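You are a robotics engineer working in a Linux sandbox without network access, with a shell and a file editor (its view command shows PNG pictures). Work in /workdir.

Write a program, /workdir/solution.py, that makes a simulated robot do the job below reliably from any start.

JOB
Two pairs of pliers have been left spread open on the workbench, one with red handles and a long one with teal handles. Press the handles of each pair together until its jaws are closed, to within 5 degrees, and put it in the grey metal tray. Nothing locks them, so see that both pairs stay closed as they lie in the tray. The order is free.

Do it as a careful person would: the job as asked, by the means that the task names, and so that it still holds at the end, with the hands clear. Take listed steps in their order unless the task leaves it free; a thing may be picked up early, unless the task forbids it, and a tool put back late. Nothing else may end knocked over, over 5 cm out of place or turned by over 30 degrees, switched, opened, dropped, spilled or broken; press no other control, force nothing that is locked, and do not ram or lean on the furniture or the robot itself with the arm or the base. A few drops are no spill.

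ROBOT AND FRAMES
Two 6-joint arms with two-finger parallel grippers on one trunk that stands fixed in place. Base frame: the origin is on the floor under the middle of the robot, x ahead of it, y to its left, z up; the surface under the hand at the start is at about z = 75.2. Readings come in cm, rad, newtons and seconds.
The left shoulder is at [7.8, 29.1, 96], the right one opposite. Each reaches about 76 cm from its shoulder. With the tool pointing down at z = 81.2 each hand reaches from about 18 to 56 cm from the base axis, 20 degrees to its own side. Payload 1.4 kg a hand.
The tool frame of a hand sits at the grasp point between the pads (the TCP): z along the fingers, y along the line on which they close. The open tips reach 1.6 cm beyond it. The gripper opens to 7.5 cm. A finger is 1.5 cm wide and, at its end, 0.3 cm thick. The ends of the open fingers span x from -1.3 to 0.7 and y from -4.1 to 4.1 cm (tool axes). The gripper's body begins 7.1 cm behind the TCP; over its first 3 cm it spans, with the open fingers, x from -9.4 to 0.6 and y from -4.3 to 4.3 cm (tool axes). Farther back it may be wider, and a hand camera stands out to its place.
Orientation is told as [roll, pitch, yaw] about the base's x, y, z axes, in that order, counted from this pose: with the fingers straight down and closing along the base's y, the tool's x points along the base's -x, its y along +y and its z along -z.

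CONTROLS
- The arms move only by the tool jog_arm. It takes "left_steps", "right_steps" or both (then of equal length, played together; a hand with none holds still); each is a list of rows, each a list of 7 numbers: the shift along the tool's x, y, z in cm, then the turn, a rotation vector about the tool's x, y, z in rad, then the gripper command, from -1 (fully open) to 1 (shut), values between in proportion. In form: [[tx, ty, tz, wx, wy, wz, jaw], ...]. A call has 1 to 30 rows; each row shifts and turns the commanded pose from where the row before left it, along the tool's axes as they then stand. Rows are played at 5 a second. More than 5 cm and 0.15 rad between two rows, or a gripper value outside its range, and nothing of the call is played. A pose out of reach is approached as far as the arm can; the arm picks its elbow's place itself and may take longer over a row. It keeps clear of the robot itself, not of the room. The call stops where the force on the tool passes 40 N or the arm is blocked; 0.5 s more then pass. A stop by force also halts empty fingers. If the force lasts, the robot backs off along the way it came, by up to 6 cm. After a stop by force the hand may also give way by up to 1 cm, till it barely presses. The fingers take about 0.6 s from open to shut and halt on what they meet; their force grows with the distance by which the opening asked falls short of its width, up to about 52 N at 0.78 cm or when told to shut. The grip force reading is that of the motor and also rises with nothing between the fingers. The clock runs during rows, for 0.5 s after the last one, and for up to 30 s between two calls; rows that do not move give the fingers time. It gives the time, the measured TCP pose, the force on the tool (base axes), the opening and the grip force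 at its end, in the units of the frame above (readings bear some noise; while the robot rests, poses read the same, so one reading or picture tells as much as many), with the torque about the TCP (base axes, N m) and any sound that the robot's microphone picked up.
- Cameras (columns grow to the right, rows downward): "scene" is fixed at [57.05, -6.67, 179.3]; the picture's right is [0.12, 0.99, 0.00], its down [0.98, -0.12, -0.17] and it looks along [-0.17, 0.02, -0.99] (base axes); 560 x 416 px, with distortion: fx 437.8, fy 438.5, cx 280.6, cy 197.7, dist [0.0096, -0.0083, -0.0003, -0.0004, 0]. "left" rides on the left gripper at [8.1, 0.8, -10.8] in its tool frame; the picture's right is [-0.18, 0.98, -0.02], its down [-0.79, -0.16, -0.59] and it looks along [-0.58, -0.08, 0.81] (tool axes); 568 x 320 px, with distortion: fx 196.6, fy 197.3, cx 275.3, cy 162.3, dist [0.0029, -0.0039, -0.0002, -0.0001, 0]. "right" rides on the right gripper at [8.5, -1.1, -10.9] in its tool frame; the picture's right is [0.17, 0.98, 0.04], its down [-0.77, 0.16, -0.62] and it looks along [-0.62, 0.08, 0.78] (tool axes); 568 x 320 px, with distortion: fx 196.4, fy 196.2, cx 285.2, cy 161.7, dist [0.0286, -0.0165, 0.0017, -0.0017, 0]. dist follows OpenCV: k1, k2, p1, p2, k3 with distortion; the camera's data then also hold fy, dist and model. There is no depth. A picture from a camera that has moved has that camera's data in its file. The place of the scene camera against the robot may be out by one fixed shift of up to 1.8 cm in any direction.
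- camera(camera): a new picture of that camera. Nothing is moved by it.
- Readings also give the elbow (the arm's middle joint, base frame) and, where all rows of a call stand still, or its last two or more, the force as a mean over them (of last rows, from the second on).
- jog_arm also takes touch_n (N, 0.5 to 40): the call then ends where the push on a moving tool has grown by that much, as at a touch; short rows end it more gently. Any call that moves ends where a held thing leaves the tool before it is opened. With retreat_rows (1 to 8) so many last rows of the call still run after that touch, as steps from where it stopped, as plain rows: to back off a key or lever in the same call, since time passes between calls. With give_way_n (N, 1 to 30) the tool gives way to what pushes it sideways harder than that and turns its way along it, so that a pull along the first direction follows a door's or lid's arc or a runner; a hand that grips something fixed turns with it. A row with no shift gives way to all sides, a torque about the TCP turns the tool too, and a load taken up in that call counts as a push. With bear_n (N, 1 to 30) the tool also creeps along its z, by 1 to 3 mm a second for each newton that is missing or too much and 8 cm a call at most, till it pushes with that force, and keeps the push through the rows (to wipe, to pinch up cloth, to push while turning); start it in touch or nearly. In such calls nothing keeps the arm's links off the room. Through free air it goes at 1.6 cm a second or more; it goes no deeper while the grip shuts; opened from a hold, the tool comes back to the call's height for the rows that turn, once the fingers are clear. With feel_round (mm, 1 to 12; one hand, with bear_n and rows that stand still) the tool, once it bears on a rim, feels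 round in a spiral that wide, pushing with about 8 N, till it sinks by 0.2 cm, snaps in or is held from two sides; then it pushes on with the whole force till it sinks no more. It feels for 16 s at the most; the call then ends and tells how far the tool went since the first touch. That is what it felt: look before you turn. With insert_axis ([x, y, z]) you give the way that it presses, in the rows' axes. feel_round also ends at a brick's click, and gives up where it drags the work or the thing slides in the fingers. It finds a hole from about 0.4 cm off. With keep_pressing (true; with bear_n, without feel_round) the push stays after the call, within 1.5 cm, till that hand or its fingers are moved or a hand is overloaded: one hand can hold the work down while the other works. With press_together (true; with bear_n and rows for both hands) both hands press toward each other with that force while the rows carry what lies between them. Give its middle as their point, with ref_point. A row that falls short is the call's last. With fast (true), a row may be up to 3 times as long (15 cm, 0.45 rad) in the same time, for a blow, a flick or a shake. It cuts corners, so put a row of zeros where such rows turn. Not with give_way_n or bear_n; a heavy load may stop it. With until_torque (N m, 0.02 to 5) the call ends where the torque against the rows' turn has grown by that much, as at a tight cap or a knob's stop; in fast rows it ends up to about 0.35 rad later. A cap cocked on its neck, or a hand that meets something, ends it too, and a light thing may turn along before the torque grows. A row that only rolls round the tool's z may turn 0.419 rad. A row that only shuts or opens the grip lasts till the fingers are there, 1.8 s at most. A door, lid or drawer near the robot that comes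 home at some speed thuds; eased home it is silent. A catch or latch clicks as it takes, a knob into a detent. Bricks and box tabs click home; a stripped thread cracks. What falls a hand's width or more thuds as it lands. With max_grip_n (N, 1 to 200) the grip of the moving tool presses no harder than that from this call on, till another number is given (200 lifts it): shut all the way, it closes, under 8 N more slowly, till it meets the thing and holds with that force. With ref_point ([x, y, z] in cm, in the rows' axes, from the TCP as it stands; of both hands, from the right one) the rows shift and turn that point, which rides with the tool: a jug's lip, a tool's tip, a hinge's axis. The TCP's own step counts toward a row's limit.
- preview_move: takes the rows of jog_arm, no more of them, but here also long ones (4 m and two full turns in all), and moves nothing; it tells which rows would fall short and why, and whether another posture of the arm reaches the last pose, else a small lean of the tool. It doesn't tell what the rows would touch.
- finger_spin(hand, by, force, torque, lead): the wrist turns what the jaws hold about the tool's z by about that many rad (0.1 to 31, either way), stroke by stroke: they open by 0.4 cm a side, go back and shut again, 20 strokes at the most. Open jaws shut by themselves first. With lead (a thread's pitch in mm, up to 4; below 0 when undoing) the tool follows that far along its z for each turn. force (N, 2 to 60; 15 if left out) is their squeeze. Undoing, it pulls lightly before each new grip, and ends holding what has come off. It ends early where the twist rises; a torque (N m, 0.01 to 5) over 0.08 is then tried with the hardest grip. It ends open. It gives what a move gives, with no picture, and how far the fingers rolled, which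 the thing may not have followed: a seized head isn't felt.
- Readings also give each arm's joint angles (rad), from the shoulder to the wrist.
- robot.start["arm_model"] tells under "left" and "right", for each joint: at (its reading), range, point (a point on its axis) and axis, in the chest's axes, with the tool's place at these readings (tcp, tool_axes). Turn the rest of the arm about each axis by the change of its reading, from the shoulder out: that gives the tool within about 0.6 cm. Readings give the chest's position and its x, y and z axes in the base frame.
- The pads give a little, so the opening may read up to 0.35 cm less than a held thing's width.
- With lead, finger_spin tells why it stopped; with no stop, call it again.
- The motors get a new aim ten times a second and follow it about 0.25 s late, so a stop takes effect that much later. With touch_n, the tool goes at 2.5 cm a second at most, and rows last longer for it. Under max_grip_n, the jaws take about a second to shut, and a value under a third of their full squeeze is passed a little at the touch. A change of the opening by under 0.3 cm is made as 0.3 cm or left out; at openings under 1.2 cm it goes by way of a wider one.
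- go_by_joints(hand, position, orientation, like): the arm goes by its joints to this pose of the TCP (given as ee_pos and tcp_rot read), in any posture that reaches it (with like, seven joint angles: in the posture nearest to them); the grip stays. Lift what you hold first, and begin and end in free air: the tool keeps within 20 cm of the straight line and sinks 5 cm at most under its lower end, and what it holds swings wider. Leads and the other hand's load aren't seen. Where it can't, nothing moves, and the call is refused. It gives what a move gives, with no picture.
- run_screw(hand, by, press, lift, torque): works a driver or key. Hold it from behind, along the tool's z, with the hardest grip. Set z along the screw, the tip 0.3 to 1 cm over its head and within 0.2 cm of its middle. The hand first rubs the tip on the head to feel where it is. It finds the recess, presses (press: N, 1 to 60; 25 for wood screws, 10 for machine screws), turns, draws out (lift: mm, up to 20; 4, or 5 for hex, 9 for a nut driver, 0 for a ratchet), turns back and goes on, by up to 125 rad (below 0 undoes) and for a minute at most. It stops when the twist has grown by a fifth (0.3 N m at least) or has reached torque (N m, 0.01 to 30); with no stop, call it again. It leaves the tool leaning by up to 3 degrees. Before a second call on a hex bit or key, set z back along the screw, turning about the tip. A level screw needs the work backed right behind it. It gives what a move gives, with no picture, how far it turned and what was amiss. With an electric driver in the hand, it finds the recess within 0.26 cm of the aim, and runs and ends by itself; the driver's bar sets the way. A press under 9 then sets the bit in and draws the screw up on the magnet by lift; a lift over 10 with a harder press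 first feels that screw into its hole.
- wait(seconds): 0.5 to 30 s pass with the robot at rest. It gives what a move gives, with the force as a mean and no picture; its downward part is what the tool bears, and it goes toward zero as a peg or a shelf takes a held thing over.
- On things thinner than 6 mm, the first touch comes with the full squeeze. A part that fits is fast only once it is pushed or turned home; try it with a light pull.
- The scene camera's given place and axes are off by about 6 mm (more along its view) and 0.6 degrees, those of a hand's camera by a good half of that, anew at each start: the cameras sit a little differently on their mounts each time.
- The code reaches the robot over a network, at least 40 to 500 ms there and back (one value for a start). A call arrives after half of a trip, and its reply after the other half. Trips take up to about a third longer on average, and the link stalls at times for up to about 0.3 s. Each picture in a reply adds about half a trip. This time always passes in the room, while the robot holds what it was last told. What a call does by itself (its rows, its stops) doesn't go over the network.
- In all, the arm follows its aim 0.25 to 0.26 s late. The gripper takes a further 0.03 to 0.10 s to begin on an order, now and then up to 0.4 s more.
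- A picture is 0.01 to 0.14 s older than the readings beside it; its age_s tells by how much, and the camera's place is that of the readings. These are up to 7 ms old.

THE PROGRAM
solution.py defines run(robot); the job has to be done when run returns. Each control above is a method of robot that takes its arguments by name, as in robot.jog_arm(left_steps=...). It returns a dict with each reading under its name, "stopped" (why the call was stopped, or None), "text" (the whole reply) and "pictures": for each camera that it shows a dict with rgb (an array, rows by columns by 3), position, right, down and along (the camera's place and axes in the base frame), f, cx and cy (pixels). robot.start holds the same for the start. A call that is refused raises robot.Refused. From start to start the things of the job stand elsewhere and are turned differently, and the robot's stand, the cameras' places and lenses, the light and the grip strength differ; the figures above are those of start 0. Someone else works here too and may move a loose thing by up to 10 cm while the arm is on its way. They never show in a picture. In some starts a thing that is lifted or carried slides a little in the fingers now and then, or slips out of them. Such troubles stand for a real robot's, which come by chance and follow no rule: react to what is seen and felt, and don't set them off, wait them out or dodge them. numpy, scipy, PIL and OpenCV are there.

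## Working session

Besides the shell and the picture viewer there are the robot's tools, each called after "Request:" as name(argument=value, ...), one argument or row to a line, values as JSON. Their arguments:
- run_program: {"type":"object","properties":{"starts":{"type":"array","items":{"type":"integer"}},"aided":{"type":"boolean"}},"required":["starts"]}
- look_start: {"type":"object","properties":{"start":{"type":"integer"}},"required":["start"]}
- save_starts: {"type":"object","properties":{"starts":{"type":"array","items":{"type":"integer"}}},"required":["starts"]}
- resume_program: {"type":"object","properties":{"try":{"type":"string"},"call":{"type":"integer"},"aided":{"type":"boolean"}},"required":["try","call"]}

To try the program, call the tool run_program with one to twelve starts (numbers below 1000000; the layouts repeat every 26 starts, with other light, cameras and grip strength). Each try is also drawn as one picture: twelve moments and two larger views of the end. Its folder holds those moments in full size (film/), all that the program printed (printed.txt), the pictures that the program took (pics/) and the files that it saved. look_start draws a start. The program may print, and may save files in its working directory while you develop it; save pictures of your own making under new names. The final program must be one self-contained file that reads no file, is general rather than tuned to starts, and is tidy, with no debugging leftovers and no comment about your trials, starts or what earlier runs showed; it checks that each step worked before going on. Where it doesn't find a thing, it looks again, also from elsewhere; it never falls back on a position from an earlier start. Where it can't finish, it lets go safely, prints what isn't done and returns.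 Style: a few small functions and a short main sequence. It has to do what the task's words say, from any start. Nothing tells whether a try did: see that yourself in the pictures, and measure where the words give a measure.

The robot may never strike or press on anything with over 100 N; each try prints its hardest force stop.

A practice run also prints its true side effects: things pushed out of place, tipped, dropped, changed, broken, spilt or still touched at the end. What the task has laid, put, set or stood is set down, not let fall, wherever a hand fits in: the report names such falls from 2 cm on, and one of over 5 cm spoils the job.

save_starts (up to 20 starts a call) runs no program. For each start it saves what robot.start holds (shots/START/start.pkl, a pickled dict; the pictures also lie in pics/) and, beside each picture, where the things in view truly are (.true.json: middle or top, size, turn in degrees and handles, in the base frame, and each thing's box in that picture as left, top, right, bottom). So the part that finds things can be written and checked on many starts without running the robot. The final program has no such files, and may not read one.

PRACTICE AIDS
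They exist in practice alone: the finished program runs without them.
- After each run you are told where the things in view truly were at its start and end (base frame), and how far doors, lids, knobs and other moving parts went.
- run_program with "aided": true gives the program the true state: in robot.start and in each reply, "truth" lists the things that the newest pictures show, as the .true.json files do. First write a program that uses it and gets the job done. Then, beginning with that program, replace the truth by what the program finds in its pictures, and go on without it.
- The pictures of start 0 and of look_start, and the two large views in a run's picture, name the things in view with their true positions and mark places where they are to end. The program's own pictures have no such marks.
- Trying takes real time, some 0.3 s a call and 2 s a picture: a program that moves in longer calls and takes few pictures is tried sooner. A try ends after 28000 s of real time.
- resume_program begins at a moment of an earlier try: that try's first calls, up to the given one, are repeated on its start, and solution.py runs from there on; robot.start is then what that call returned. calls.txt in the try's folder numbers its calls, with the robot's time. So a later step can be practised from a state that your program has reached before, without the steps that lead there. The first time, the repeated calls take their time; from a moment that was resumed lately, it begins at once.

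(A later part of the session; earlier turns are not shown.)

```bash
cd /workdir && wc -l main.py dbg.py && sed -n 1,400p main.py
```

```text
  757 main.py
   46 dbg.py
  803 total
"""Close the red and the teal pliers by their handles and lay them in the grey tray.

All places are kept in the frame of the scene camera's picture of the bench. Each hand learns
where it truly is in that frame by matching the bench's grain in its own camera's picture.
A pair of pliers is told as (x, y, yaw, opening): its pivot, the way of its jaws, their angle.
"""
from collections import namedtuple

import cv2
import numpy as np
from scipy.interpolate import PchipInterpolator
from scipy.ndimage import gaussian_filter1d, maximum_filter1d
from scipy.optimize import least_squares
from scipy.spatial.distance import cdist
from scipy.spatial.transform import Rotation as Rot

BENCH = 75.2                # height given to the bench in the scene camera's frame
WORK_AREA = (50, 0), 54     # middle and half width of the square that is searched
TRAY = 12.5, 17.0           # the tray's usual half width and half length
RIM = 5.5                   # height of the tray's walls
PADS = np.array([-0.3, 0, 1.6])     # the point between the fingertips, in the tool's axes
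ARM = 50.8                  # upper arm and forearm, stretched nearly straight
OPEN = 7.5
CLOSED = np.radians(3.5)    # jaws count as closed below this angle
SPREAD = np.radians(12)     # and as spread above this one
RELAY = 20                  # the cost of changing grips on the bench; a lean of n degrees costs n * n / 25
LEANS = np.radians(sorted(range(-50, 51, 2), key=abs))      # leaning the fingers lengthens the reach
DOWN = np.diag([-1.0, 1.0, -1.0])

# Lengths from the pivot: to the nose, and back to the balance point. The handle of the closed
# pair is a row of (distance back, offset to the side, radius).
Kind = namedtuple("Kind", "nose balance handle")
KINDS = {
    "red": Kind(4.5, 4.0, [(3.34, 1.23, .74), (5.13, 1.58, .44), (6.69, 1.9, .49), (8.88, 2.19, .67),
                           (10.96, 2.23, .63), (12.9, 1.96, .48)]),
    "teal": Kind(3.6, 7.0, [(3.47, 1.2, .75), (5.0, 1.42, .46), (7.09, 1.56, .24), (8.98, 1.57, .47),
                            (11.68, 1.56, .72), (14.81, 1.58, .65), (17.21, 1.41, .49)]),
}
NECK = 3.3                  # this far behind the pivot, spread handles fit between the fingers
CROTCH = 2.3                # this far behind it, shut fingers between the handles meet the joint

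Tray = namedtuple("Tray", "centre angle half")
Scene = namedtuple("Scene", "picture tray pliers")
Spot = namedtuple("Spot", "cost xy yaw")                # where a pair's balance point is to lie
Stroke = namedtuple("Stroke", "back aside shift")       # where shut fingers go down at a pair, and how they move


class Mishap(Exception):
    """A step did not work out; the bench has to be looked at anew."""


# ---------------------------------------------------------------- geometry and cameras

def turn(angle):
    return np.array([[np.cos(angle), -np.sin(angle)], [np.sin(angle), np.cos(angle)]])


def way(angle):
    return np.stack([np.cos(angle), np.sin(angle)], -1)


def unit(vector):
    return vector / np.linalg.norm(vector, axis=-1, keepdims=True)


def wrap(angle):
    return (angle + np.pi) % (2 * np.pi) - np.pi


def picture(robot, camera):
    return robot.camera(camera=camera)["pictures"][camera]


def project(pic, points):
    d = points - pic["position"]
    z = np.maximum(d @ pic["along"], 1e-3)
    x, y = d @ pic["right"] / z, d @ pic["down"] / z
    k1, k2, p1, p2 = pic["dist"][:4]
    r = np.minimum(x * x + y * y, 3.0)
    g = 1 + k1 * r + k2 * r * r
    return np.stack([pic["f"] * (x * g + 2 * p1 * x * y + p2 * (r + 2 * x * x)) + pic["cx"],
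                     pic["fy"] * (y * g + p1 * (r + 2 * y * y) + 2 * p2 * x * y) + pic["cy"]], -1)


def rays(pic, pixels):
    lens = np.array([[pic["f"], 0, pic["cx"]], [0, pic["fy"], pic["cy"]], [0, 0, 1]])
    n = cv2.undistortPoints(np.float64(pixels).reshape(-1, 1, 2), lens, np.array(pic["dist"]))[:, 0]
    return unit(n[:, :1] * pic["right"] + n[:, 1:] * pic["down"] + pic["along"])


def top_view(pic, centre, half, cell, height=0.0):
    """The picture laid on a level square: its colours, its points, and which of them are in view."""
    steps = np.arange(-half, half, cell)
    grid = np.stack(np.broadcast_arrays(centre[0] + steps[:, None], centre[1] + steps, BENCH + height), -1)
    uv = np.float32(np.clip(project(pic, grid), -9, 9999))
    seen = (uv > 1).all(-1) & (uv < np.array(pic["rgb"].shape[1::-1]) - 2).all(-1)
    return cv2.remap(pic["rgb"], uv, None, cv2.INTER_LINEAR, borderMode=cv2.BORDER_REPLICATE), grid, seen


def stencil_cells(half, cell):
    n = int(half / cell)
    return np.moveaxis(np.mgrid[-n:n + 1, -n:n + 1], 0, -1) * cell


def best_place(image, grid, inside, around):
    """By how much, and where, the image stands out most inside a stencil against around it."""
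    stencil = inside / inside.sum() - around / around.sum()
    score = cv2.filter2D(np.float32(image), -1, stencil, borderType=cv2.BORDER_REPLICATE)
    return score.max(), grid[np.unravel_index(score.argmax(), score.shape)][:2]


# ---------------------------------------------------------------- where a hand truly is

def grain(rgb):
    light = np.log(np.float32(rgb).mean(2) + 25)
    band = cv2.GaussianBlur(light, (0, 0), 1.2) - cv2.GaussianBlur(light, (0, 0), 4)
    return band / np.sqrt(cv2.GaussianBlur(band * band, (0, 0), 5) + 1e-4)


def grain_matches(pic, overview, reach, cell=0.15, half=16):
    """Pixels of a hand's picture, and the points of the bench that show the same grain."""
    centre = pic["position"] + 10 * pic["along"]
    own, grid, seen = top_view(pic, centre, 30, cell)
    ref, _, known = top_view(overview, centre, 30, cell)
    own, ref, wide, pairs = grain(own), grain(ref), half + reach, []
    for i, j in np.mgrid[wide:len(own) - wide:12, wide:len(own) - wide:12].reshape(2, -1).T:
        patch = np.s_[i - half:i + half + 1, j - half:j + half + 1]
        if not (seen[patch].all() and known[patch].all()):
            continue
        m = cv2.matchTemplate(ref[i - wide:i + wide + 1, j - wide:j + wide + 1], own[patch], cv2.TM_CCOEFF_NORMED)
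        u, v = np.unravel_index(m.argmax(), m.shape)
        if m[u, v] > 0.5 and 0 < min(u, v) and max(u, v) < 2 * reach:
            du, dv = [(a - c) / (2 * (a + c) - 4 * b - 1e-6) for a, b, c in (m[u - 1:u + 2, v], m[u, v - 1:v + 2])]
            pairs.append((grid[i, j], grid[i, j] + cell * np.array([u + du - reach, v + dv - reach, 0])))
    pairs = np.reshape(pairs, (-1, 2, 3))
    return project(pic, pairs[:, 0]), pairs[:, 1]


def corrected(pic, tcp, error):
    rot = Rot.from_rotvec(error[3:]).as_matrix()
    axes = {name: rot @ pic[name] for name in ("right", "down", "along")}
    return dict(pic, position=tcp + error[:3] + rot @ (pic["position"] - tcp), **axes)


def pose_error(pic, overview, tcp, error):
    """Shift and turn from a hand's pose as read to its pose as seen; None if the grain doesn't tell."""
    for reach, scales in ((36, (10, 4, 2)), (10, (2, 1)), (4, (1,))):
        pixels, points = grain_matches(corrected(pic, tcp, error), overview, reach)
        if len(points) < 12:
            return None
        for scale in scales:
            fit = least_squares(lambda e: (project(corrected(pic, tcp, e), points) - pixels).ravel(), error,
                                loss="cauchy", f_scale=scale, x_scale=[1, 1, 1, .05, .05, .05])
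            error = fit.x
    agreeing = (np.linalg.norm(fit.fun.reshape(-1, 2), axis=1) < 2).sum()
    return error if agreeing >= 40 and abs(error[:3]).max() < 6 and abs(error[3:]).max() < 0.2 else None


# ---------------------------------------------------------------- the pliers

def tint(rgb, colour):
    r, g, b = np.moveaxis(np.float32(rgb), -1, 0)
    return (r - np.maximum(g, b) if colour == "red" else (g + b) / 2 - r) / (r + g + b + 150)


def smooth_handle(rows):
    rows = np.array(rows)
    back = np.linspace(rows[0, 0], rows[-1, 0], 45)
    return np.c_[-back, PchipInterpolator(rows[:, 0], rows[:, 1:])(back)]


HANDLES = {colour: smooth_handle(kind.handle) for colour, kind in KINDS.items()}


def beads(colour, pose):
    """Both handles as strings of beads: their middles and radii."""
    handle = HANDLES[colour]
    xy = np.vstack([handle[:, :2] * [1, s] @ turn(pose[2] - s * pose[3] / 2).T for s in (1, -1)]) + pose[:2]
    return np.c_[xy, np.full(len(xy), BENCH + 0.7)], np.tile(handle[:, 2], 2)


def off_handles(colour, pose, xy):
    middles, radii = beads(colour, pose)
    return (np.linalg.norm(xy[..., None, :] - middles[::2, :2], axis=-1) - radii[::2]).min(-1)


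def behind_pivot(pose, back, aside=0.0):
    return pose[:2] + turn(pose[2]) @ [-back, aside]


def balance_point(colour, pose):
    return behind_pivot(pose, KINDS[colour].balance)


def spine(colour, xy, yaw):
    """Points from the nose to the handles' ends of pliers that have their balance point at xy."""
    kind = KINDS[colour]
    along = kind.balance + np.linspace(kind.nose - 1.5, 1.0 - kind.handle[-1][0], 10)
    return xy[..., None, :] + along[:, None] * way(yaw)[..., None, :]


def fit_pliers(pic, colour, pose):
    """Fit the handles to the coloured outline near a pose; gives how well they fit (0 to 1) and the pose."""
    view, grid, seen = top_view(pic, behind_pivot(pose, 9), 12, 0.25, 0.7)
    near = tint(view, colour)[seen & (off_handles(colour, pose, grid[..., :2]) < 2)]
    if len(near) < 300 or np.ptp(np.percentile(near, [45, 95])) < 0.05:
        return 0.0, pose
    shade = cv2.resize(tint(pic["rgb"], colour), None, fx=3, fy=3, interpolation=cv2.INTER_CUBIC)
    mask = np.uint8(shade > np.percentile(near, [45, 95]).mean())
    outlines = [c[::4, 0] for c in cv2.findContours(mask, cv2.RETR_LIST, cv2.CHAIN_APPROX_NONE)[0] if len(c) > 45]
    if not outlines:
        return 0.0, pose
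    edge = rays(pic, (np.vstack(outlines) - 1) / 3)

    def gaps(p):
        middles, radii = beads(colour, p)
        d = middles - pic["position"]
        return np.sqrt(np.maximum((d * d).sum(1) - (edge @ d.T) ** 2, 0)) - radii

    edge = edge[gaps(pose).min(1) < 1.5]
    if len(edge) < 30:
        return 0.0, pose
    for scale in (0.5, 0.12):
        pose = least_squares(lambda p: gaps(p).min(1), pose, loss="cauchy", f_scale=scale, x_scale=[1, 1, .1, .1]).x
    left = gaps(pose)
    return np.exp(-(left.min(1) / 0.25) ** 2).mean() * (left.min(0) < 0.3).mean(), pose


def find_pliers(pic, colour, cell=0.35):
    """Search the whole bench for a pair, however it is turned and spread; None if it isn't seen."""
    view, grid, seen = top_view(pic, *WORK_AREA, cell, 0.7)
    shade = np.where(seen, tint(view, colour), np.median(tint(view, colour)[seen]))
    cells, guesses = stencil_cells(12, cell), []
    for yaw in np.radians(np.arange(0, 360, 6)):
        for opening in np.radians([0, 8, 16, 24, 32]):
            pose = np.r_[9 * way(yaw), yaw, opening]
            off = off_handles(colour, pose, cells)
            score, xy = best_place(shade, grid, off < 0, abs(off - 0.9) < 0.5)
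            guesses.append((score, pose + np.r_[xy, 0, 0]))
    guesses.sort(key=lambda guess: -guess[0])
    quality, pose = max((fit_pliers(pic, colour, pose) for _, pose in guesses[:8]), key=lambda fit: fit[0])
    return pose if quality > 0.45 else None


# ---------------------------------------------------------------- the tray

def brownness(rgb):
    r, g, b = np.moveaxis(np.float32(rgb), -1, 0)
    return (r - (g + b) / 2) / (r + g + b + 30)


def find_wall(pic, centre, angle, usual, span):
    """Score and distance of the wall in one direction: edges at its foot and rim, and wood beyond it."""
    offsets = usual + np.arange(-6, 6, 0.1)
    xy = centre + offsets[:, None, None] * way(angle) + np.linspace(-span, span, 50)[:, None] * way(angle + np.pi / 2)
    edges, browning = 0, []
    for height, play in ((0, 7), (RIM, 3)):
        uv = np.float32(project(pic, np.dstack([xy, np.full(xy.shape[:2], BENCH + height)])))
        rgb = cv2.remap(np.float32(pic["rgb"]), uv, None, cv2.INTER_LINEAR, borderValue=[np.nan] * 3)
        light, brown = [np.nan_to_num(blur * gaussian_filter1d(values, blur, 0, order=1)).mean(1)
                        for values, blur in ((np.log(rgb.mean(2) + 20), 1.5), (brownness(rgb), 3))]
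        edges += np.sqrt(maximum_filter1d(abs(light), play))
        browning.append(brown)
    seen_from_outside = (pic["position"][:2] - centre) @ way(angle) > offsets
    score = edges + 25 * np.where(seen_from_outside, *browning)
    return score.max(), offsets[score.argmax()]


def fit_tray(pic, centre, rough):
    """Fit four walls round a rough place and angle; gives how clearly they show, and the tray."""
    fits = []
    for angle in rough + np.radians(np.arange(-15, 15.1, 0.5)):
        walls = [find_wall(pic, centre, angle + k * np.pi / 2, TRAY[k % 2], TRAY[1 - k % 2] - 4) for k in range(4)]
        fits.append((*np.transpose(walls), angle))
    scores, walls, angle = max(fits, key=lambda fit: fit[0].sum())
    for k in np.flatnonzero(scores < 0.6):      # a wall out of view is taken to be on the near side of usual
        walls[k] = 1.85 * TRAY[k % 2] - walls[k - 2]
    return scores.sum(), Tray(centre + turn(angle) @ (walls[:2] - walls[2:]) / 2, angle, (walls[:2] + walls[2:]) / 2)


def find_tray(pic, cell=0.6):
    """The large grey rectangle with walls round it; None if it isn't seen."""
    view, grid, seen = top_view(pic, *WORK_AREA, cell, RIM / 2)
    brown = cv2.medianBlur(brownness(view), 5)
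    grey, wood = np.percentile(brown[seen], [12, 75])
    greyness = np.clip((grey + wood - 2 * brown) / (wood - grey + 1e-6), -1, 1) * seen
    fits = []
    for _ in range(3):
        guesses = []
        for angle in np.radians(np.arange(-90, 90, 4)):
            outside = (abs(stencil_cells(27, cell) @ turn(angle)) - TRAY).max(-1)
            guesses.append((*best_place(greyness, grid, outside < -1, abs(outside - 2.5) < 1.5), angle))
        contrast, centre, angle = max(guesses, key=lambda guess: guess[0])
        clearness, tray = fit_tray(pic, centre, angle)
        fits.append((clearness + 2 * contrast, tray))
        greyness[depth_in(tray, grid[..., :2]) > 0] = 0
    score, tray = max(fits, key=lambda fit: fit[0])
    return tray if score > 5.5 else None


def depth_in(tray, xy):
    """How far points lie inside the tray's nearest wall."""
    return (tray.half - abs((xy - tray.centre) @ turn(tray.angle))).min(-1)


def tray_unmoved(scene, pic):
    """Whether the stains on the tray's floor are where they were, as far as the arm lets them be seen."""
    (old, grid, seen), (new, _, _) = [top_view(p, scene.tray.centre, 22, 0.15) for p in (scene.picture, pic)]
    old, new = grain(old), grain(new)
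    both, first, second = [cv2.blur(product, (25, 25)) for product in (old * new, old * old, new * new)]
    floor = seen & (depth_in(scene.tray, grid[..., :2]) > 4)
    return (both > 0.6 * np.sqrt(abs(first * second)))[floor].mean() > 0.1


def stowed(scene, colour):
    pose = scene.pliers[colour]
    if pose is None:
        return False
    points = spine(colour, balance_point(colour, pose), pose[2])
    return depth_in(scene.tray, points).min() > 0


def finished(scene, colour):
    return stowed(scene, colour) and scene.pliers[colour][3] < CLOSED


# ---------------------------------------------------------------- the hands

def tool_pose(xy, height, heading, lean=0.0, gap=4.0):
    """TCP and axes for pads over xy and the lower tip at a height, the tool's x toward the heading and leant about it."""
    axes = Rot.from_euler("ZX", [heading - np.pi, lean]).as_matrix() @ DOWN
    z = BENCH + height + (gap / 2 + 0.2) * abs(axes[2, 1])
    return np.concatenate([xy, np.full_like(xy[..., :1], z)], -1) - axes @ PADS, axes


class Hand:
    def __init__(self, robot, name):
        self.robot, self.name, self.side = robot, name, 1 if name == "left" else -1
        self.root = np.array([6.0, 30.0 * self.side, 96.0])
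        self.error, self.jaw = np.zeros(6), -1.0
        self.read(robot.start)
        self.register(robot.start["pictures"][name], robot.start["pictures"]["scene"])

    def read(self, reply):
        self.read_place = np.array(reply[self.name + "_ee_pos"])
        self.read_axes = Rot.from_euler("xyz", reply[self.name + "_tcp_rot"]).as_matrix() @ DOWN
        self.gap = reply[self.name + "_finger_gap"]
        self.push = reply[self.name + "_contact_force"][2]

    def register(self, pic, overview):
        """Set the hand's place right by a picture from it; gives the picture with its camera's true place."""
        error = pose_error(pic, overview, self.read_place, self.error)
        if error is not None:
            self.error = error
        return corrected(pic, self.read_place, self.error)

    def look(self, overview):
        return self.register(picture(self.robot, self.name), overview)

    @property
    def place(self):
        return self.read_place + self.error[:3]

    @property
    def axes(self):
        return Rot.from_rotvec(self.error[3:]).as_matrix() @ self.read_axes

    @property
    def xy(self):
        return (self.place + self.axes @ PADS)[:2]

    @property
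    def height(self):
        """Of the lower fingertip over the bench."""
        return (self.place + self.axes @ PADS)[2] - (self.gap / 2 + 0.2) * abs(self.axes[2, 1]) - BENCH

    @property
    def heading(self):
        return np.arctan2(self.axes[1, 0], self.axes[0, 0])

    @property
    def holding(self):
        return self.jaw == 1 and self.gap > 1

    def as_read(self, place, axes):
        return place - self.error[:3], Rot.from_rotvec(-self.error[3:]).as_matrix() @ axes

    def posture(self, place, axes):
        """For poses as read: the arm's length left over, the wrist's roll, and the level way out along the arm."""
        wrist = place - axes @ [4.39, 0, 16.65] - self.root
        distance = np.hypot(wrist[..., 0], wrist[..., 1])
        out = wrist * [1, 1, 0] / distance[..., None]
        pitch = np.arctan2(out @ axes[:, 2], -axes[2, 2])
        stretch = np.hypot(distance - 2 - 7.39 * np.sin(pitch), wrist[..., 2] + 7.39 * np.cos(pitch))
        roll = np.arccos(np.clip(-np.cos(pitch) * (out @ axes[:, 0]) - np.sin(pitch) * axes[2, 0], -1, 1))
        return ARM - stretch, roll, out

    def reaches(self, place, axes, spare):
        slack, roll, _ = self.posture(*self.as_read(place, axes))
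        return (slack > spare) & (slack < 37) & (roll < 2.15 - 0.3 * min(spare, 1.4))
```

```bash
cd /workdir && sed -n 400,800p main.py; cat dbg.py; cat lg.sh
```

```text
        return (slack > spare) & (slack < 37) & (roll < 2.15 - 0.3 * min(spare, 1.4))

    def least_lean(self, xy, heading):
        """The smallest lean of the fingers that reaches down to xy with some to spare; infinite where none does."""
        least = np.full(xy.shape[:-1], np.inf)
        for lean in LEANS[-7::-1]:
            least[self.reaches(*tool_pose(xy, 0, heading, lean), spare=0.6)] = lean
        return least

    def pose_at(self, xy, height, heading):
        """The pose for a place, leant no more than its reach calls for."""
        poses = [tool_pose(xy, height, heading, lean, self.gap) for lean in LEANS]
        slack = [self.posture(*self.as_read(*pose))[0] for pose in poses]
        return poses[np.argmax(np.minimum(slack, 0.4) - 4 * abs(LEANS))]

    def jog(self, rows, **options):
        for first in range(0, len(rows), 30):
            steps = [[*map(float, row), self.jaw] for row in rows[first:first + 30]]
            reply = self.robot.jog_arm(**{self.name + "_steps": steps}, **options)
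            self.read(reply)
            if reply["stopped"]:
                raise Mishap(reply["stopped"])

    def rows_to(self, place, axes, pace):
        """A straight path, drawn in where the arm is too short; the wrist rolls through the middle of its range."""
        places, ends = zip((self.read_place, self.read_axes), self.as_read(place, axes))
        angles = Rot.from_matrix(np.array(ends) @ DOWN).as_euler("ZXY")
        bearings = np.array([np.arctan2(y, x) for x, y, _ in places - self.root])
        angles[:, 0] = bearings + wrap(angles[:, 0] - bearings)
        length, swing = np.linalg.norm(places[1] - places[0]), abs(angles[1] - angles[0]).sum()
        n = int(max(length / pace, swing / min(0.14, 0.05 * pace))) + 2
        places, frames = np.linspace(*places, n), Rot.from_euler("ZXY", np.linspace(*angles, n)).as_matrix() @ DOWN
        for k in range(1, n):
            slack, _, out = self.posture(places[k], frames[k])
            places[k] += 1.2 * min(slack, 0) * out
        return [np.r_[a.T @ shift, Rot.from_matrix(a.T @ b).as_rotvec()]
                for shift, a, b in zip(np.diff(places, axis=0), frames, frames[1:])]

    def move(self, place, axes, pace=3.0, within=3.0):
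        """Go to a pose, and make up for what the soft joints leave undone."""
        for _ in range(4):
            self.jog(self.rows_to(place, axes, pace))
            if np.linalg.norm(place - self.place) < within:
                return
        if np.linalg.norm(place - self.place) > within + 1:
            raise Mishap(f"the {self.name} hand did not get to its place")

    def hover(self, xy, height, heading, **options):
        self.move(*self.pose_at(xy, height, heading), **options)

    def touch_down(self, xy, heading):
        """Sink till the hand gets no deeper and bears lightly; its soft joints keep the push small."""
        for _ in range(7):
            height = self.height
            step = np.clip(height + 0.4, 0.6, 3)
            self.jog(self.rows_to(*self.pose_at(xy, height - step, heading), pace=0.6))
            if self.push > 10 or (self.push > 3.5 and height - self.height < 0.2):
                break

    def rise(self, to, pace=1.5):
        self.hover(self.xy, to, self.heading, pace=pace, within=1.5)

    def fingers(self, gap, force=200):
        self.jaw = float(1 - 2 * min(gap, OPEN) / OPEN)
        self.jog(np.zeros((3, 6)), max_grip_n=force)

    def let_go(self):
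        """Ease the fingers off what they hold, and lift them clear."""
        width = self.gap
        for wider in (0.4, 1.5):
            self.fingers(width + wider)
        self.rise(5, pace=0.8)

    def park(self):
        """Go up and aside, out of the scene camera's view; what is still held is set down first."""
        aside = np.array([18.0, 50.0 * self.side, 100.0])
        if self.holding:
            self.touch_down(self.xy, self.heading)
            self.let_go()
        if self.height < 11:
            self.rise(13, pace=2.5)
        if np.linalg.norm(aside - self.place) > 5:
            self.jaw = -1.0
            self.move(aside, DOWN, pace=4, within=4)


# ---------------------------------------------------------------- choosing hands and places

def clutter(scene, colour, cell):
    """Points of the bench, and which of them bear something other than this pair; cracks don't count."""
    pose, (view, grid, seen) = scene.pliers[colour], top_view(scene.picture, *WORK_AREA, cell, 0.7)
    xy = grid[..., :2]
    own = (off_handles(colour, pose, xy) < 0.9) | (np.linalg.norm((xy - pose[:2]) @ turn(pose[2]) / [6, 3.5], axis=-1) < 1)
    near = view[seen & (np.linalg.norm(xy - pose[:2], axis=-1) < 20)]
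    view[own] = wood = np.median(near[brownness(near) > np.percentile(brownness(near), 30)], axis=0)
    view = cv2.morphologyEx(view, cv2.MORPH_CLOSE, np.ones((int(1.5 / cell) | 1,) * 2))
    unlike = np.log((view + 20.0) / (wood + 20))
    odd = (np.ptp(unlike, axis=-1) > 0.22) | (unlike.mean(-1) > 0.35) | (unlike.mean(-1) < -0.55)
    return xy, odd & ~own | ~seen


def grips(hands):
    """Each hand with each twist: its heading less the yaw of the pair that it takes."""
    return [(hand, twist) for hand in hands for twist in (np.pi, 0.0)]


def level_grips(hands, colour, pose):
    xy = np.array([behind_pivot(pose, back) for back in (NECK, KINDS[colour].balance)])
    return [(hand, twist) for hand, twist in grips(hands) if hand.reaches(*tool_pose(xy, 2, pose[2] + twist), 1).all()]


def tray_spots(hand, twist, colour, tray):
    """Every way for a hand to lay a pair in the tray, as rows of (cost, x, y, yaw); lean and tight room cost."""
    xy, spots = tray.centre + stencil_cells(13, 1.0).reshape(-1, 2) @ turn(tray.angle).T, []
    for yaw in tray.angle + np.radians(np.arange(0, 360, 10)):
        lean = hand.least_lean(xy, yaw + twist)
        room = depth_in(tray, spine(colour, xy, yaw)).min(-1) - 2.5
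        slope = np.tan(np.clip(lean, -1, 1))[:, None]
        for x, y in ((-6, -3.5), (-6, 3.5), (1, -3.5), (1, 3.5)):       # the fingers' corners at the rim's height
            corner = xy + x * way(yaw + twist) + (y + (RIM + 0.5) * slope) * way(yaw + twist + np.pi / 2)
            room = np.minimum(room, depth_in(tray, corner))
        cost = np.degrees(lean) ** 2 / 25 + 6 * np.maximum(2.2 - room, 0) ** 2 - 0.1 * room
        spots.append(np.c_[cost, xy, np.full(len(xy), yaw)][(room > 0.6) & np.isfinite(lean)])
    spots = np.vstack(spots)
    return spots[spots[:, 0].argsort()]


def rival_spots(hands, colour, scene):
    """Where the other pair lies in the tray, or could be laid later: costs and spines."""
    other = next(c for c in KINDS if c != colour)
    if stowed(scene, other):
        pose = scene.pliers[other]
        return [(0, spine(other, balance_point(other, pose), pose[2]))]
    spots = np.vstack([tray_spots(*grip, other, scene.tray)[:80] for grip in grips(hands)])
    return [(1.5 * spot[0], spine(other, spot[1:3], spot[3])) for spot in spots]


def share_of_tray(hand, twist, colour, rivals, scene):
    """The best spot in the tray that leaves room for the other pair; turning the pair costs a little."""
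    spots, best = tray_spots(hand, twist, colour, scene.tray), Spot(np.inf, None, None)
    spots[:, 0] += 8 * abs(wrap(spots[:, 3] - scene.pliers[colour][2]))
    spines = spine(colour, spots[:, 1:3], spots[:, 3]).reshape(-1, 2)
    for rival_cost, rival in rivals if len(spots) else []:
        apart = cdist(spines, rival).reshape(len(spots), -1).min(1)
        cost = np.where(apart > 5, rival_cost + spots[:, 0] + 6 * np.maximum(7.2 - apart, 0) ** 2, np.inf)
        if cost.min() < best.cost:
            best = Spot(cost.min(), spots[cost.argmin(), 1:3], spots[cost.argmin(), 3])
    return best


def bench_spot(users, yaws, colour, scene, cell=0.5):
    """A stretch of bare bench for a pair, near where it lies and well within reach of all the given grips."""
    pose, (xy, odd), best = scene.pliers[colour], clutter(scene, colour, cell), Spot(np.inf, None, None)
    taken = np.float32(odd | (depth_in(scene.tray, xy) > -4))
    for yaw in yaws:
        footprint = (abs(stencil_cells(14, cell) @ turn(yaw)) < [12.5, 5.5]).all(-1)
        cost = 1000 * cv2.filter2D(taken, -1, footprint / footprint.sum()) + 8 * abs(wrap(yaw - pose[2]))
        cost += 0.03 * ((xy - balance_point(colour, pose)) ** 2).sum(-1)
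        for hand, twist in users:
            cost[~hand.reaches(*tool_pose(xy, 7, yaw + twist), spare=3)] = np.inf
        if cost.min() < best.cost:
            best = Spot(cost.min(), xy.reshape(-1, 2)[cost.argmin()], yaw)
    return best


def plan(hands, colour, scene):
    """The grip that takes a pair, and where to: the tray, or the bench if another grip reaches the tray better."""
    rivals = rival_spots(hands, colour, scene)
    shares = {grip: share_of_tray(*grip, colour, rivals, scene) for grip in grips(hands)}
    options = [(np.inf, None, None)]
    for grip in level_grips(hands, colour, scene.pliers[colour]):
        options.append((shares[grip].cost, grip, shares[grip]))
        for taker, share in shares.items():
            if share.cost + RELAY < shares[grip].cost:
                relay = bench_spot([grip, taker], np.radians(np.arange(0, 360, 10)), colour, scene)
                options.append((share.cost + RELAY + relay.cost, grip, relay))
    _, grip, spot = min(options, key=lambda option: option[0])
    if grip is None:
        raise Mishap(f"neither hand can bring the {colour} pliers to the tray")
    return *grip, spot


def freeing_stroke(colour, scene, cell=0.25):
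    """Draws a spread pair jaws first away from whatever its handles would catch; None if there is nothing."""
    pose, kind, (xy, odd) = scene.pliers[colour], KINDS[colour], clutter(scene, colour, cell)
    along, across = ((xy[odd] - pose[:2]) @ turn(pose[2])).T
    back = np.arange(11)[:, None] - along
    within = abs(across) < 2.5 + np.maximum(back, 0) * np.tan(pose[3] / 2)
    caught = (within & (back > -kind.nose - 1) & (back < kind.handle[-1][0] + 0.5)).sum(1) * cell ** 2
    if pose[3] < SPREAD or caught[0] < caught.min() + 0.5:
        return None
    distance = np.argmax(caught < caught.min() + 0.2) + 1.5
    return Stroke(CROTCH + 3, 0, (distance + 3) * way(pose[2]))


def righting_stroke(hands, colour, scene):
    """Closes a pair that is open in the tray, or draws one off the tray's wall or into reach; None if not needed."""
    pose, tray, slot = scene.pliers[colour], scene.tray, KINDS[colour].balance + 1
    middle = balance_point(colour, pose)
    if stowed(scene, colour):
        far_side = np.sign(way(pose[2] + np.pi / 2) @ middle)
        aside, inward = far_side * (4.8 + 9 * np.tan(pose[3] / 2)), way(pose[2] - far_side * np.pi / 2)
        lengths = np.arange(0, 20, 0.5)
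        clear = depth_in(tray, behind_pivot(pose, 9, aside) + lengths[:, None] * inward) > 5
        return Stroke(9, aside, max(lengths[clear], default=1) * inward)
    if depth_in(tray, middle) > 0:
        return Stroke(slot, 0, 7 * unit(tray.centre - middle))
    at_wall = depth_in(tray, middle) > -5 or depth_in(tray, spine(colour, middle, pose[2])).max() > -1
    if at_wall or not level_grips(hands, colour, pose):
        spot = min((bench_spot([grip], [pose[2]], colour, scene) for grip in grips(hands)), key=lambda spot: spot.cost)
        return Stroke(slot, 0, min(np.linalg.norm(spot.xy - middle) + 1.5, 12) * unit(spot.xy - middle))
    return None


# ---------------------------------------------------------------- the steps

def search_by_hand(hands, overview, find):
    """Look for a thing from above with the hands' cameras."""
    for hand in hands:
        for x in (30.0, 45.0):
            hand.move(np.array([x, 14.0 * hand.side, 98.0]), DOWN)
            found = find(hand.look(overview))
            if found is not None:
                break
        hand.park()
        if found is not None:
            return found
    return None


def survey(robot, hands):
    """Clear the view, and find the tray and both pairs."""
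    for hand in hands:
        hand.park()
    overview = picture(robot, "scene")

    def locate(find):
        found = find(overview)
        return search_by_hand(hands, overview, find) if found is None else found

    tray = locate(find_tray)
    if tray is None:
        raise Mishap("the tray is not to be seen")
    return Scene(overview, tray, {c: locate(lambda pic: find_pliers(pic, c)) for c in KINDS})


def sight(hand, colour, pose, scene):
    """The pliers' pose from close by."""
    quality, seen = fit_pliers(hand.look(scene.picture), colour, pose)
    if quality < 0.35 or np.linalg.norm(seen[:2] - pose[:2]) > 2.5:
        raise Mishap(f"the {colour} pliers are no longer where they were")
    return seen


def stand_fingers(hand, twist, colour, pose, place, gap, scene):
    """Bring the fingertips down at a place (back, aside) of a pair, looking on the way; gives the pair's pose."""
    for height, pace, within in ((8, 4, 3), (2.8, 1.5, 1.5))[int(hand.height < 8):]:
        hand.hover(behind_pivot(pose, *place), height, pose[2] + twist, pace=pace, within=within)
        pose = sight(hand, colour, pose, scene)
    if gap < OPEN:
        hand.fingers(gap, force=18)
    hand.hover(behind_pivot(pose, *place), 2.2, pose[2] + twist, pace=1, within=0.3)
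    hand.touch_down(behind_pivot(pose, *place), pose[2] + twist)
    return pose


def drag(hands, colour, stroke, scene):
    """Slide a pair along with the tips of the shut fingers."""
    pose = scene.pliers[colour]
    ends = behind_pivot(pose, stroke.back, stroke.aside) + [[0], [1]] * stroke.shift
    hand, twist = min(grips(hands), key=lambda grip: abs(grip[0].least_lean(ends, pose[2] + grip[1])).max())
    stand_fingers(hand, twist, colour, pose, (stroke.back, stroke.aside), 0, scene)
    hand.hover(hand.xy + stroke.shift, hand.height + 0.7, hand.heading, pace=0.6, within=1.5)
    hand.hover(hand.xy - 0.7 * unit(stroke.shift), hand.height + 1, hand.heading, pace=0.8)
    hand.rise(5, pace=1)


def close_pliers(hand, twist, colour, scene):
    """Press a pair's handles together, and end up holding it at its balance point."""
    pose, balance = scene.pliers[colour], KINDS[colour].balance
    for _ in range(4):
        pose = stand_fingers(hand, twist, colour, pose, (NECK if pose[3] > SPREAD else balance, 0), OPEN, scene)
        if hand.height > 0.9:
            raise Mishap(f"the fingers did not get down beside the {colour} handles")
        hand.fingers(0, force=18)
        ahead = (pose[:2] - hand.xy) @ way(pose[2])
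        pose = sight(hand, colour, np.r_[hand.xy + ahead * way(pose[2]), pose[2], 0], scene)
        off_balance = abs((balance_point(colour, pose) - hand.xy) @ way(pose[2]))
        if pose[3] < CLOSED and off_balance < 0.8 and 3.2 < hand.gap < 4.5:
            hand.fingers(0)
            return
        hand.fingers(OPEN)
        hand.rise(3.5)
    raise Mishap(f"the {colour} pliers did not close")


def carry(hand, xy, heading, scene):
    """Lift the held pair and take it over a spot, above the rim if the tray is near."""
    height = RIM + 3 if depth_in(scene.tray, np.array([hand.xy, xy])).max() > -12 else 4.5
    hand.rise(height)
    hand.hover(xy, height, heading, pace=2.5, within=1)
    hand.look(scene.picture)
    hand.hover(xy, height - 1.5, heading, pace=1.5, within=0.7)
    if not hand.holding:
        raise Mishap("the pliers slipped from the fingers")


def set_down(hand, xy, heading):
    hand.hover(xy, 2.5, heading, pace=1.2, within=0.7)
    hand.touch_down(xy, heading)
    if hand.height > 1.3:
        raise Mishap("something is in the way below the pliers")
    hand.let_go()


def deliver(hand, twist, spot, scene):
    """Lay the held pair on its spot; if that can't be done, put it back where it lay."""
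    origin = hand.xy, hand.heading
    try:
        carry(hand, spot.xy, spot.yaw + twist, scene)
        if not tray_unmoved(scene, picture(hand.robot, "scene")):
            raise Mishap("the tray has been moved")
        set_down(hand, spot.xy, spot.yaw + twist)
    finally:
        if hand.holding:
            carry(hand, *origin, scene)
            set_down(hand, *origin)


def run(robot):
    hands = Hand(robot, "right"), Hand(robot, "left")
    undone, freed = list(KINDS), None
    for rounds_left in range(16, -1, -1):
        try:
            scene = survey(robot, hands)
            undone = [colour for colour in KINDS if not finished(scene, colour)]
            in_view = [colour for colour in undone if scene.pliers[colour] is not None]
            if not undone or not rounds_left:
                break
            if not in_view:
                raise Mishap("the pliers are not to be seen")
            colour = in_view[0 if rounds_left > 9 else rounds_left % len(in_view)]
            if stroke := righting_stroke(hands, colour, scene):
                drag(hands, colour, stroke, scene)
            elif freed != colour and (stroke := freeing_stroke(colour, scene)):
                drag(hands, colour, stroke, scene)
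                freed = colour
            else:
                freed = None
                hand, twist, spot = plan(hands, colour, scene)
                close_pliers(hand, twist, colour, scene)
                deliver(hand, twist, spot, scene)
        except (Mishap, robot.Refused) as trouble:
            print(f"Looking again: {trouble}.")
    for colour in undone:
        print(f"Not done: the {colour} pliers do not lie closed in the tray.")
    if not undone:
        print("Both pairs of pliers lie closed in the tray.")


# ---- debug wrappers
import time as _t, pickle as _p
np.set_printoptions(precision=2,suppress=True,linewidth=220)
_OUT=[]
def _pr(*a): _OUT.append(' '.join(str(x) for x in a))
def _w(name,show):
    f=globals()[name]
    def g(*a,**k):
        t=_t.process_time(); r=f(*a,**k); _pr('  ',name,show(a,r),'%.1fs'%(_t.process_time()-t)); return r
    globals()[name]=g
_ps=lambda p: None if p is None else np.r_[p[:2],np.degrees(p[2:])]
_w('find_tray',lambda a,r:r and (r.centre,round(np.degrees(r.angle),1),r.half))
_w('find_pliers',lambda a,r:(a[1],_ps(r),r is not None and round(float(_fit(a[0],a[1],r)[0]),2)))
_w('pose_error',lambda a,r:None if r is None else np.r_[r[:3],np.degrees(r[3:])])
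_w('plan',lambda a,r:(a[1],r[0].name,round(r[1]),round(float(r[2].cost),1),r[2].xy,round(np.degrees(r[2].yaw))))
_w('freeing_stroke',lambda a,r:r);_w('righting_stroke',lambda a,r:r)
_w('tray_unmoved',lambda a,r:r)
_fit=fit_pliers
def fit_pliers(pic,c,pose,*a,**k):
    r=_fit(pic,c,pose,*a,**k)
    if pic['position'][2]<105:_pr('   fit',c,round(float(r[0]),2),_ps(r[1]))
    return r
_jog=Hand.jog
def _j(s,rows,**k):
    r=_jog(s,rows,**k)
    _pr(s.last['t'],s.name,len(rows),'pads',s.xy,'h %.2f'%s.height,'eul',Rot.from_matrix(s.axes@DOWN).as_euler('ZXY',degrees=True).round(1),'gap',s.gap,s.last[s.name+'_gripper_force'],'F',s.last[s.name+'_contact_force'],k or '',r or '',[l for l in s.last['text'].split('\n') if 'sound' in l or 'reach' in l] or '')
    return r
Hand.jog=_j
_rd=Hand.read
def _r(s,reply): s.last=reply;_rd(s,reply)
Hand.read=_r
_run=run
class _R:
    def __init__(s,r): s.r=r
    def __getattr__(s,k): return getattr(s.r,k)
    def camera(s,**k):
        r=s.r.camera(**k)
        _pr('   PIC',k['camera'],*[(t['name'][:4],t.get('pivot') or t['centre'],t.get('now',t.get('yaw')),t.get('tilt','')) for t in r.get('truth',[]) if 'pliers' in t['name'] or 'screwd' in t['name']])
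        return r
_print=print
def print(*a): _print(a[0][:90]);_pr('>>>',*a)
def run(robot):
    try:_run(_R(robot))
    finally: open('dbg.txt','w').write('\n'.join(_OUT)+'\n')
#!/bin/bash
# usage: lg.sh run from to
awk -v a=$2 -v b=$3 '/^[0-9]/{t=$1} t>=a && t<=b' runs/$1/dbg.txt | sed -e "s/; the commanded pose.*//" -e "s/{'max_grip_n': [0-9]*}//" -e "s/np.float64//" -e "s/[,']//g" -e "s/  */ /g" -e "s/ [0-9.]*s$//" -e "s/ pads//" -e "s/ eul//" -e "s/array//g" -e "s/right/R/g" -e "s/ left / L /" | cut -c1-170
```

```bash
cd /workdir && cat main.py dbg.py > solution.py && python3 -c "import solution" && ls runs
```

```text
003_start0
004_start25
005_start28
005_start29
005_start31
005_start32
005_start33
005_start39
007_start0
007_start19
008_start10
008_start18
008_start19
008_start2
008_start3
008_start8
009_start10
009_start14
009_start2
009_start8
```

Request:
run_program(
  starts=[0,9,17,22],
  aided=true,
)

```text
start 0: the program ran to its end; ended at 231 s after 126 calls; force stops 0; side effects: none; picture: runs/010_start0/film.png
truly, at the start (base frame, cm): combination pliers handle middle [38.8, 14.6, 75.9], turned to 32.0 degrees (shut 0.0, open 32.0); combination pliers middle [34.8, 13.1, 75.9], turned 92.0 degrees; copper scrap tray top [65.0, -7.4, 75.4], turned 88.0 degrees; long pliers handle middle [37.3, -10.5, 75.9], turned to 32.0 degrees (shut 0.0, open 32.0); long pliers middle [32.9, -12.7, 75.9], turned 92.0 degrees; bent washer's raised half middle [51.7, 28.8, 75.4], turned to 0.0 degrees (shut 0.0, open 30.0); bent washer middle [51.5, 30.1, 75.4], turned 98.0 degrees; tied copper hank middle [61.0, 26.2, 76.3], turned 95.0 degrees; tied copper hank middle [22.3, -43.7, 76.3], turned 43.0 degrees; steel hammer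 middle [45.4, 44.7, 76.6], turned 139.0 degrees; long screwdriver middle [43.7, -31.9, 76.1], turned 108.0 degrees
truly, at the end (base frame, cm): combination pliers handle middle [67.5, -10.9, 76.2], turned to 0.0 degrees (shut 0.0, open 32.0); combination pliers middle [65.7, -11.0, 76.2], turned 87.0 degrees; copper scrap tray top [65.0, -7.4, 75.4], turned 88.0 degrees; long pliers handle middle [60.2, -11.8, 76.2], turned to -0.0 degrees (shut 0.0, open 32.0); long pliers middle [59.0, -12.5, 76.2], turned 89.0 degrees; tied copper hank middle [22.3, -43.7, 76.3], turned 43.0 degrees; steel hammer middle [45.4, 44.7, 76.6], turned 139.0 degrees; long screwdriver middle [43.7, -31.9, 76.1], turned 108.0 degrees; bearing housing middle [47.8, 71.6, 79.0], turned 77.0 degrees
truly, parts that move: combination pliers handle turns from 0 (shut) to 32 (open) degrees: 32 at the start, -0 to 32 on the way, 0 at the end; long pliers handle turns from 0 (shut) to 32 (open) degrees: 32 at the start, -0 to 32 on the way, -0 at the end; bent washer's raised half turns from 0 (shut) to 30 (open) degrees: 0 at the start, 0 to 0 on the way, 0 at the end; scrap scale tare button slides from 0 (shut) to 2 (open) mm: -0 at the start, -0 to -0 on the way, -0 at the end
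Looking again: stopped in row 1 (right hand): the held thing left the tool; the commanded 
Looking again: stopped in row 1 (right hand): the held thing left the tool; the commanded 
Both pairs of pliers lie closed in the tray.

start 9: the program ran to its end; ended at 198 s after 100 calls; force stops 0; side effects: none; picture: runs/010_start9/film.png
truly, at the start (base frame, cm): combination pliers handle middle [36.1, 12.9, 75.0], turned to 32.0 degrees (shut 0.0, open 32.0); combination pliers middle [32.3, 11.0, 75.0], turned 97.0 degrees; copper scrap tray top [63.9, -7.2, 74.6], turned 93.0 degrees; long pliers handle middle [36.6, -12.1, 75.0], turned to 32.0 degrees (shut 0.0, open 32.0); long pliers middle [32.8, -15.3, 75.0], turned 105.0 degrees; tied copper hank middle [28.1, -37.3, 75.5], turned 77.0 degrees; bent washer's raised half middle [48.1, 33.4, 74.5], turned to 0.0 degrees (shut 0.0, open 30.0); bent washer middle [48.8, 34.6, 74.5], turned 58.0 degrees; long screwdriver middle [44.2, -33.7, 75.3], turned 105.0 degrees; tied copper hank middle [62.9, 23.6, 75.5], turned 131.0 degrees; copper scrap tray middle [63.9, -7.2, 77.1], turned 93.0 degrees; steel hammer middle [42.7, 40.4, 75.8], turned 83.0 degrees
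truly, at the end (base frame, cm): combination pliers handle middle [65.0, -12.6, 75.3], turned to 0.0 degrees (shut 0.0, open 32.0); combination pliers middle [63.2, -12.8, 75.3], turned 93.0 degrees; copper scrap tray top [63.9, -7.2, 74.6], turned 93.0 degrees; long pliers handle middle [57.4, -10.8, 75.3], turned to -0.0 degrees (shut 0.0, open 32.0); long pliers middle [56.2, -11.5, 75.3], turned 92.0 degrees; tied copper hank middle [28.1, -37.3, 75.5], turned 77.0 degrees; steel hammer middle [42.7, 40.4, 75.8], turned 83.0 degrees; long screwdriver middle [44.2, -33.7, 75.3], turned 105.0 degrees; bent washer's raised half middle [48.1, 33.4, 74.5], turned to 0.0 degrees (shut 0.0, open 30.0); bent washer middle [48.8, 34.6, 74.5], turned 58.0 degrees
truly, parts that move: combination pliers handle turns from 0 (shut) to 32 (open) degrees: 32 at the start, -0 to 32 on the way, 0 at the end; long pliers handle turns from 0 (shut) to 32 (open) degrees: 32 at the start, -0 to 32 on the way, -0 at the end; bent washer's raised half turns from 0 (shut) to 30 (open) degrees: 0 at the start, 0 to 0 on the way, 0 at the end; scrap scale tare button slides from 0 (shut) to 2 (open) mm: -0 at the start, -0 to -0 on the way, -0 at the end
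Looking again: the red pliers are no longer where they were.
Looking again: stopped in row 1 (right hand): the held thing left the tool; the commanded 
Both pairs of pliers lie closed in the tray.

start 17: the program ran to its end; ended at 215 s after 114 calls; force stops 0; side effects: none; picture: runs/010_start17/film.png
truly, at the start (base frame, cm): combination pliers handle middle [40.5, 15.1, 76.4], turned to 32.0 degrees (shut 0.0, open 32.0); combination pliers middle [36.4, 13.7, 76.4], turned 90.0 degrees; copper scrap tray top [61.1, -11.5, 76.0], turned 83.0 degrees; long pliers handle middle [35.4, -9.6, 76.4], turned to 32.0 degrees (shut 0.0, open 32.0); long pliers middle [31.3, -12.4, 76.4], turned 100.0 degrees; long screwdriver middle [38.7, -32.3, 76.6], turned 95.0 degrees; tied copper hank middle [23.6, -43.0, 76.8], turned 86.0 degrees; copper scrap tray middle [61.1, -11.5, 78.7], turned 83.0 degrees; steel hammer middle [52.3, 39.3, 77.1], turned 47.0 degrees; bearing housing middle [53.9, 65.6, 79.3], turned 32.0 degrees; scrap scale tare button middle [52.8, -46.0, 77.6], slid to -0.0 (shut 0.0, open 0.2); bent washer middle [58.5, 34.6, 76.0], turned 88.0 degrees; bent washer's raised half middle [58.5, 33.2, 76.0], turned to 0.0 degrees (shut 0.0, open 30.0)
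truly, at the end (base frame, cm): combination pliers handle middle [63.2, -16.0, 76.8], turned to -0.0 degrees (shut 0.0, open 32.0); combination pliers middle [61.4, -15.8, 76.8], turned 82.0 degrees; copper scrap tray top [61.1, -11.5, 76.0], turned 83.0 degrees; long pliers handle middle [56.2, -13.3, 76.8], turned to 0.1 degrees (shut 0.0, open 32.0); long pliers middle [54.9, -13.8, 76.8], turned 83.0 degrees; tied copper hank middle [23.6, -43.0, 76.8], turned 86.0 degrees; long screwdriver middle [38.7, -32.3, 76.6], turned 95.0 degrees; scrap scale tare button middle [52.8, -46.0, 77.6], slid to -0.0 (shut 0.0, open 0.2)
truly, parts that move: combination pliers handle turns from 0 (shut) to 32 (open) degrees: 32 at the start, -0 to 32 on the way, -0 at the end; long pliers handle turns from 0 (shut) to 32 (open) degrees: 32 at the start, -0 to 32 on the way, 0.1 at the end; scrap scale tare button slides from 0 (shut) to 2 (open) mm: -0 at the start, -0 to -0 on the way, -0 at the end; bent washer's raised half turns from 0 (shut) to 30 (open) degrees: 0 at the start, 0 to 0 on the way, 0 at the end
Both pairs of pliers lie closed in the tray.

start 22: the program ran to its end; ended at 537 s after 223 calls; force stops 0; side effects: none; picture: runs/010_start22/film.png
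truly, at the start (base frame, cm): combination pliers handle middle [40.5, 16.5, 75.4], turned to 32.0 degrees (shut 0.0, open 32.0); combination pliers middle [36.5, 15.0, 75.4], turned 92.0 degrees; copper scrap tray top [67.4, -8.0, 74.9], turned 89.0 degrees; long pliers handle middle [39.9, -9.9, 75.4], turned to 32.0 degrees (shut 0.0, open 32.0); long pliers middle [35.6, -12.4, 75.4], turned 95.0 degrees; bent washer's raised half middle [55.0, 30.0, 74.9], turned to 0.0 degrees (shut 0.0, open 30.0); bent washer middle [55.2, 31.3, 74.9], turned 84.0 degrees; tied copper hank middle [31.0, -35.4, 75.9], turned 39.0 degrees; tied copper hank middle [61.0, 17.8, 75.9], turned 60.0 degrees; steel hammer middle [44.6, 36.4, 76.1], turned 103.0 degrees; long screwdriver middle [44.2, -28.0, 75.7], turned 100.0 degrees; copper scrap tray middle [67.4, -8.0, 77.6], turned 89.0 degrees
truly, at the end (base frame, cm): combination pliers handle middle [33.8, 10.6, 75.4], turned to 0.0 degrees (shut 0.0, open 32.0); combination pliers middle [32.5, 9.3, 75.4], turned 131.0 degrees; copper scrap tray top [67.4, -8.0, 74.9], turned 89.0 degrees; long pliers handle middle [34.5, 1.6, 75.4], turned to 23.6 degrees (shut 0.0, open 32.0); long pliers middle [31.6, -1.3, 75.4], turned 112.0 degrees; tied copper hank middle [31.0, -35.4, 75.9], turned 39.0 degrees; steel hammer middle [44.6, 36.4, 76.1], turned 103.0 degrees; long screwdriver middle [44.2, -28.0, 75.7], turned 100.0 degrees
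truly, parts that move: combination pliers handle turns from 0 (shut) to 32 (open) degrees: 32 at the start, -0 to 32 on the way, 0 at the end; long pliers handle turns from 0 (shut) to 32 (open) degrees: 32 at the start, 23.5 to 32 on the way, 23.6 at the end; bent washer's raised half turns from 0 (shut) to 30 (open) degrees: 0 at the start, 0 to 0 on the way, 0 at the end; scrap scale tare button slides from 0 (shut) to 2 (open) mm: -0 at the start, -0 to -0 on the way, -0 at the end
Looking again: the red pliers are no longer where they were.
Looking again: the fingers did not get down beside the red handles.
Looking again: the fingers did not get down beside the red handles.
Looking again: the fingers did not get down beside the red handles.
Looking again: the fingers did not get down beside the red handles.
Looking again: something is in the way below the pliers.
Looking again: the fingers did not get down beside the red handles.
Looking again: the fingers did not get down beside the red handles.
Looking again: the fingers did not get down beside the teal handles.
Looking again: the fingers did not get down beside the red handles.
Looking again: the fingers did not get down beside the teal handles.
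Looking again: the fingers did not get down beside the red handles.
Looking again: the fingers did not get down beside the teal handles.
Not done: the red pliers do not lie closed in the tray.
Not done: the teal pliers do not lie closed in the tray.
```

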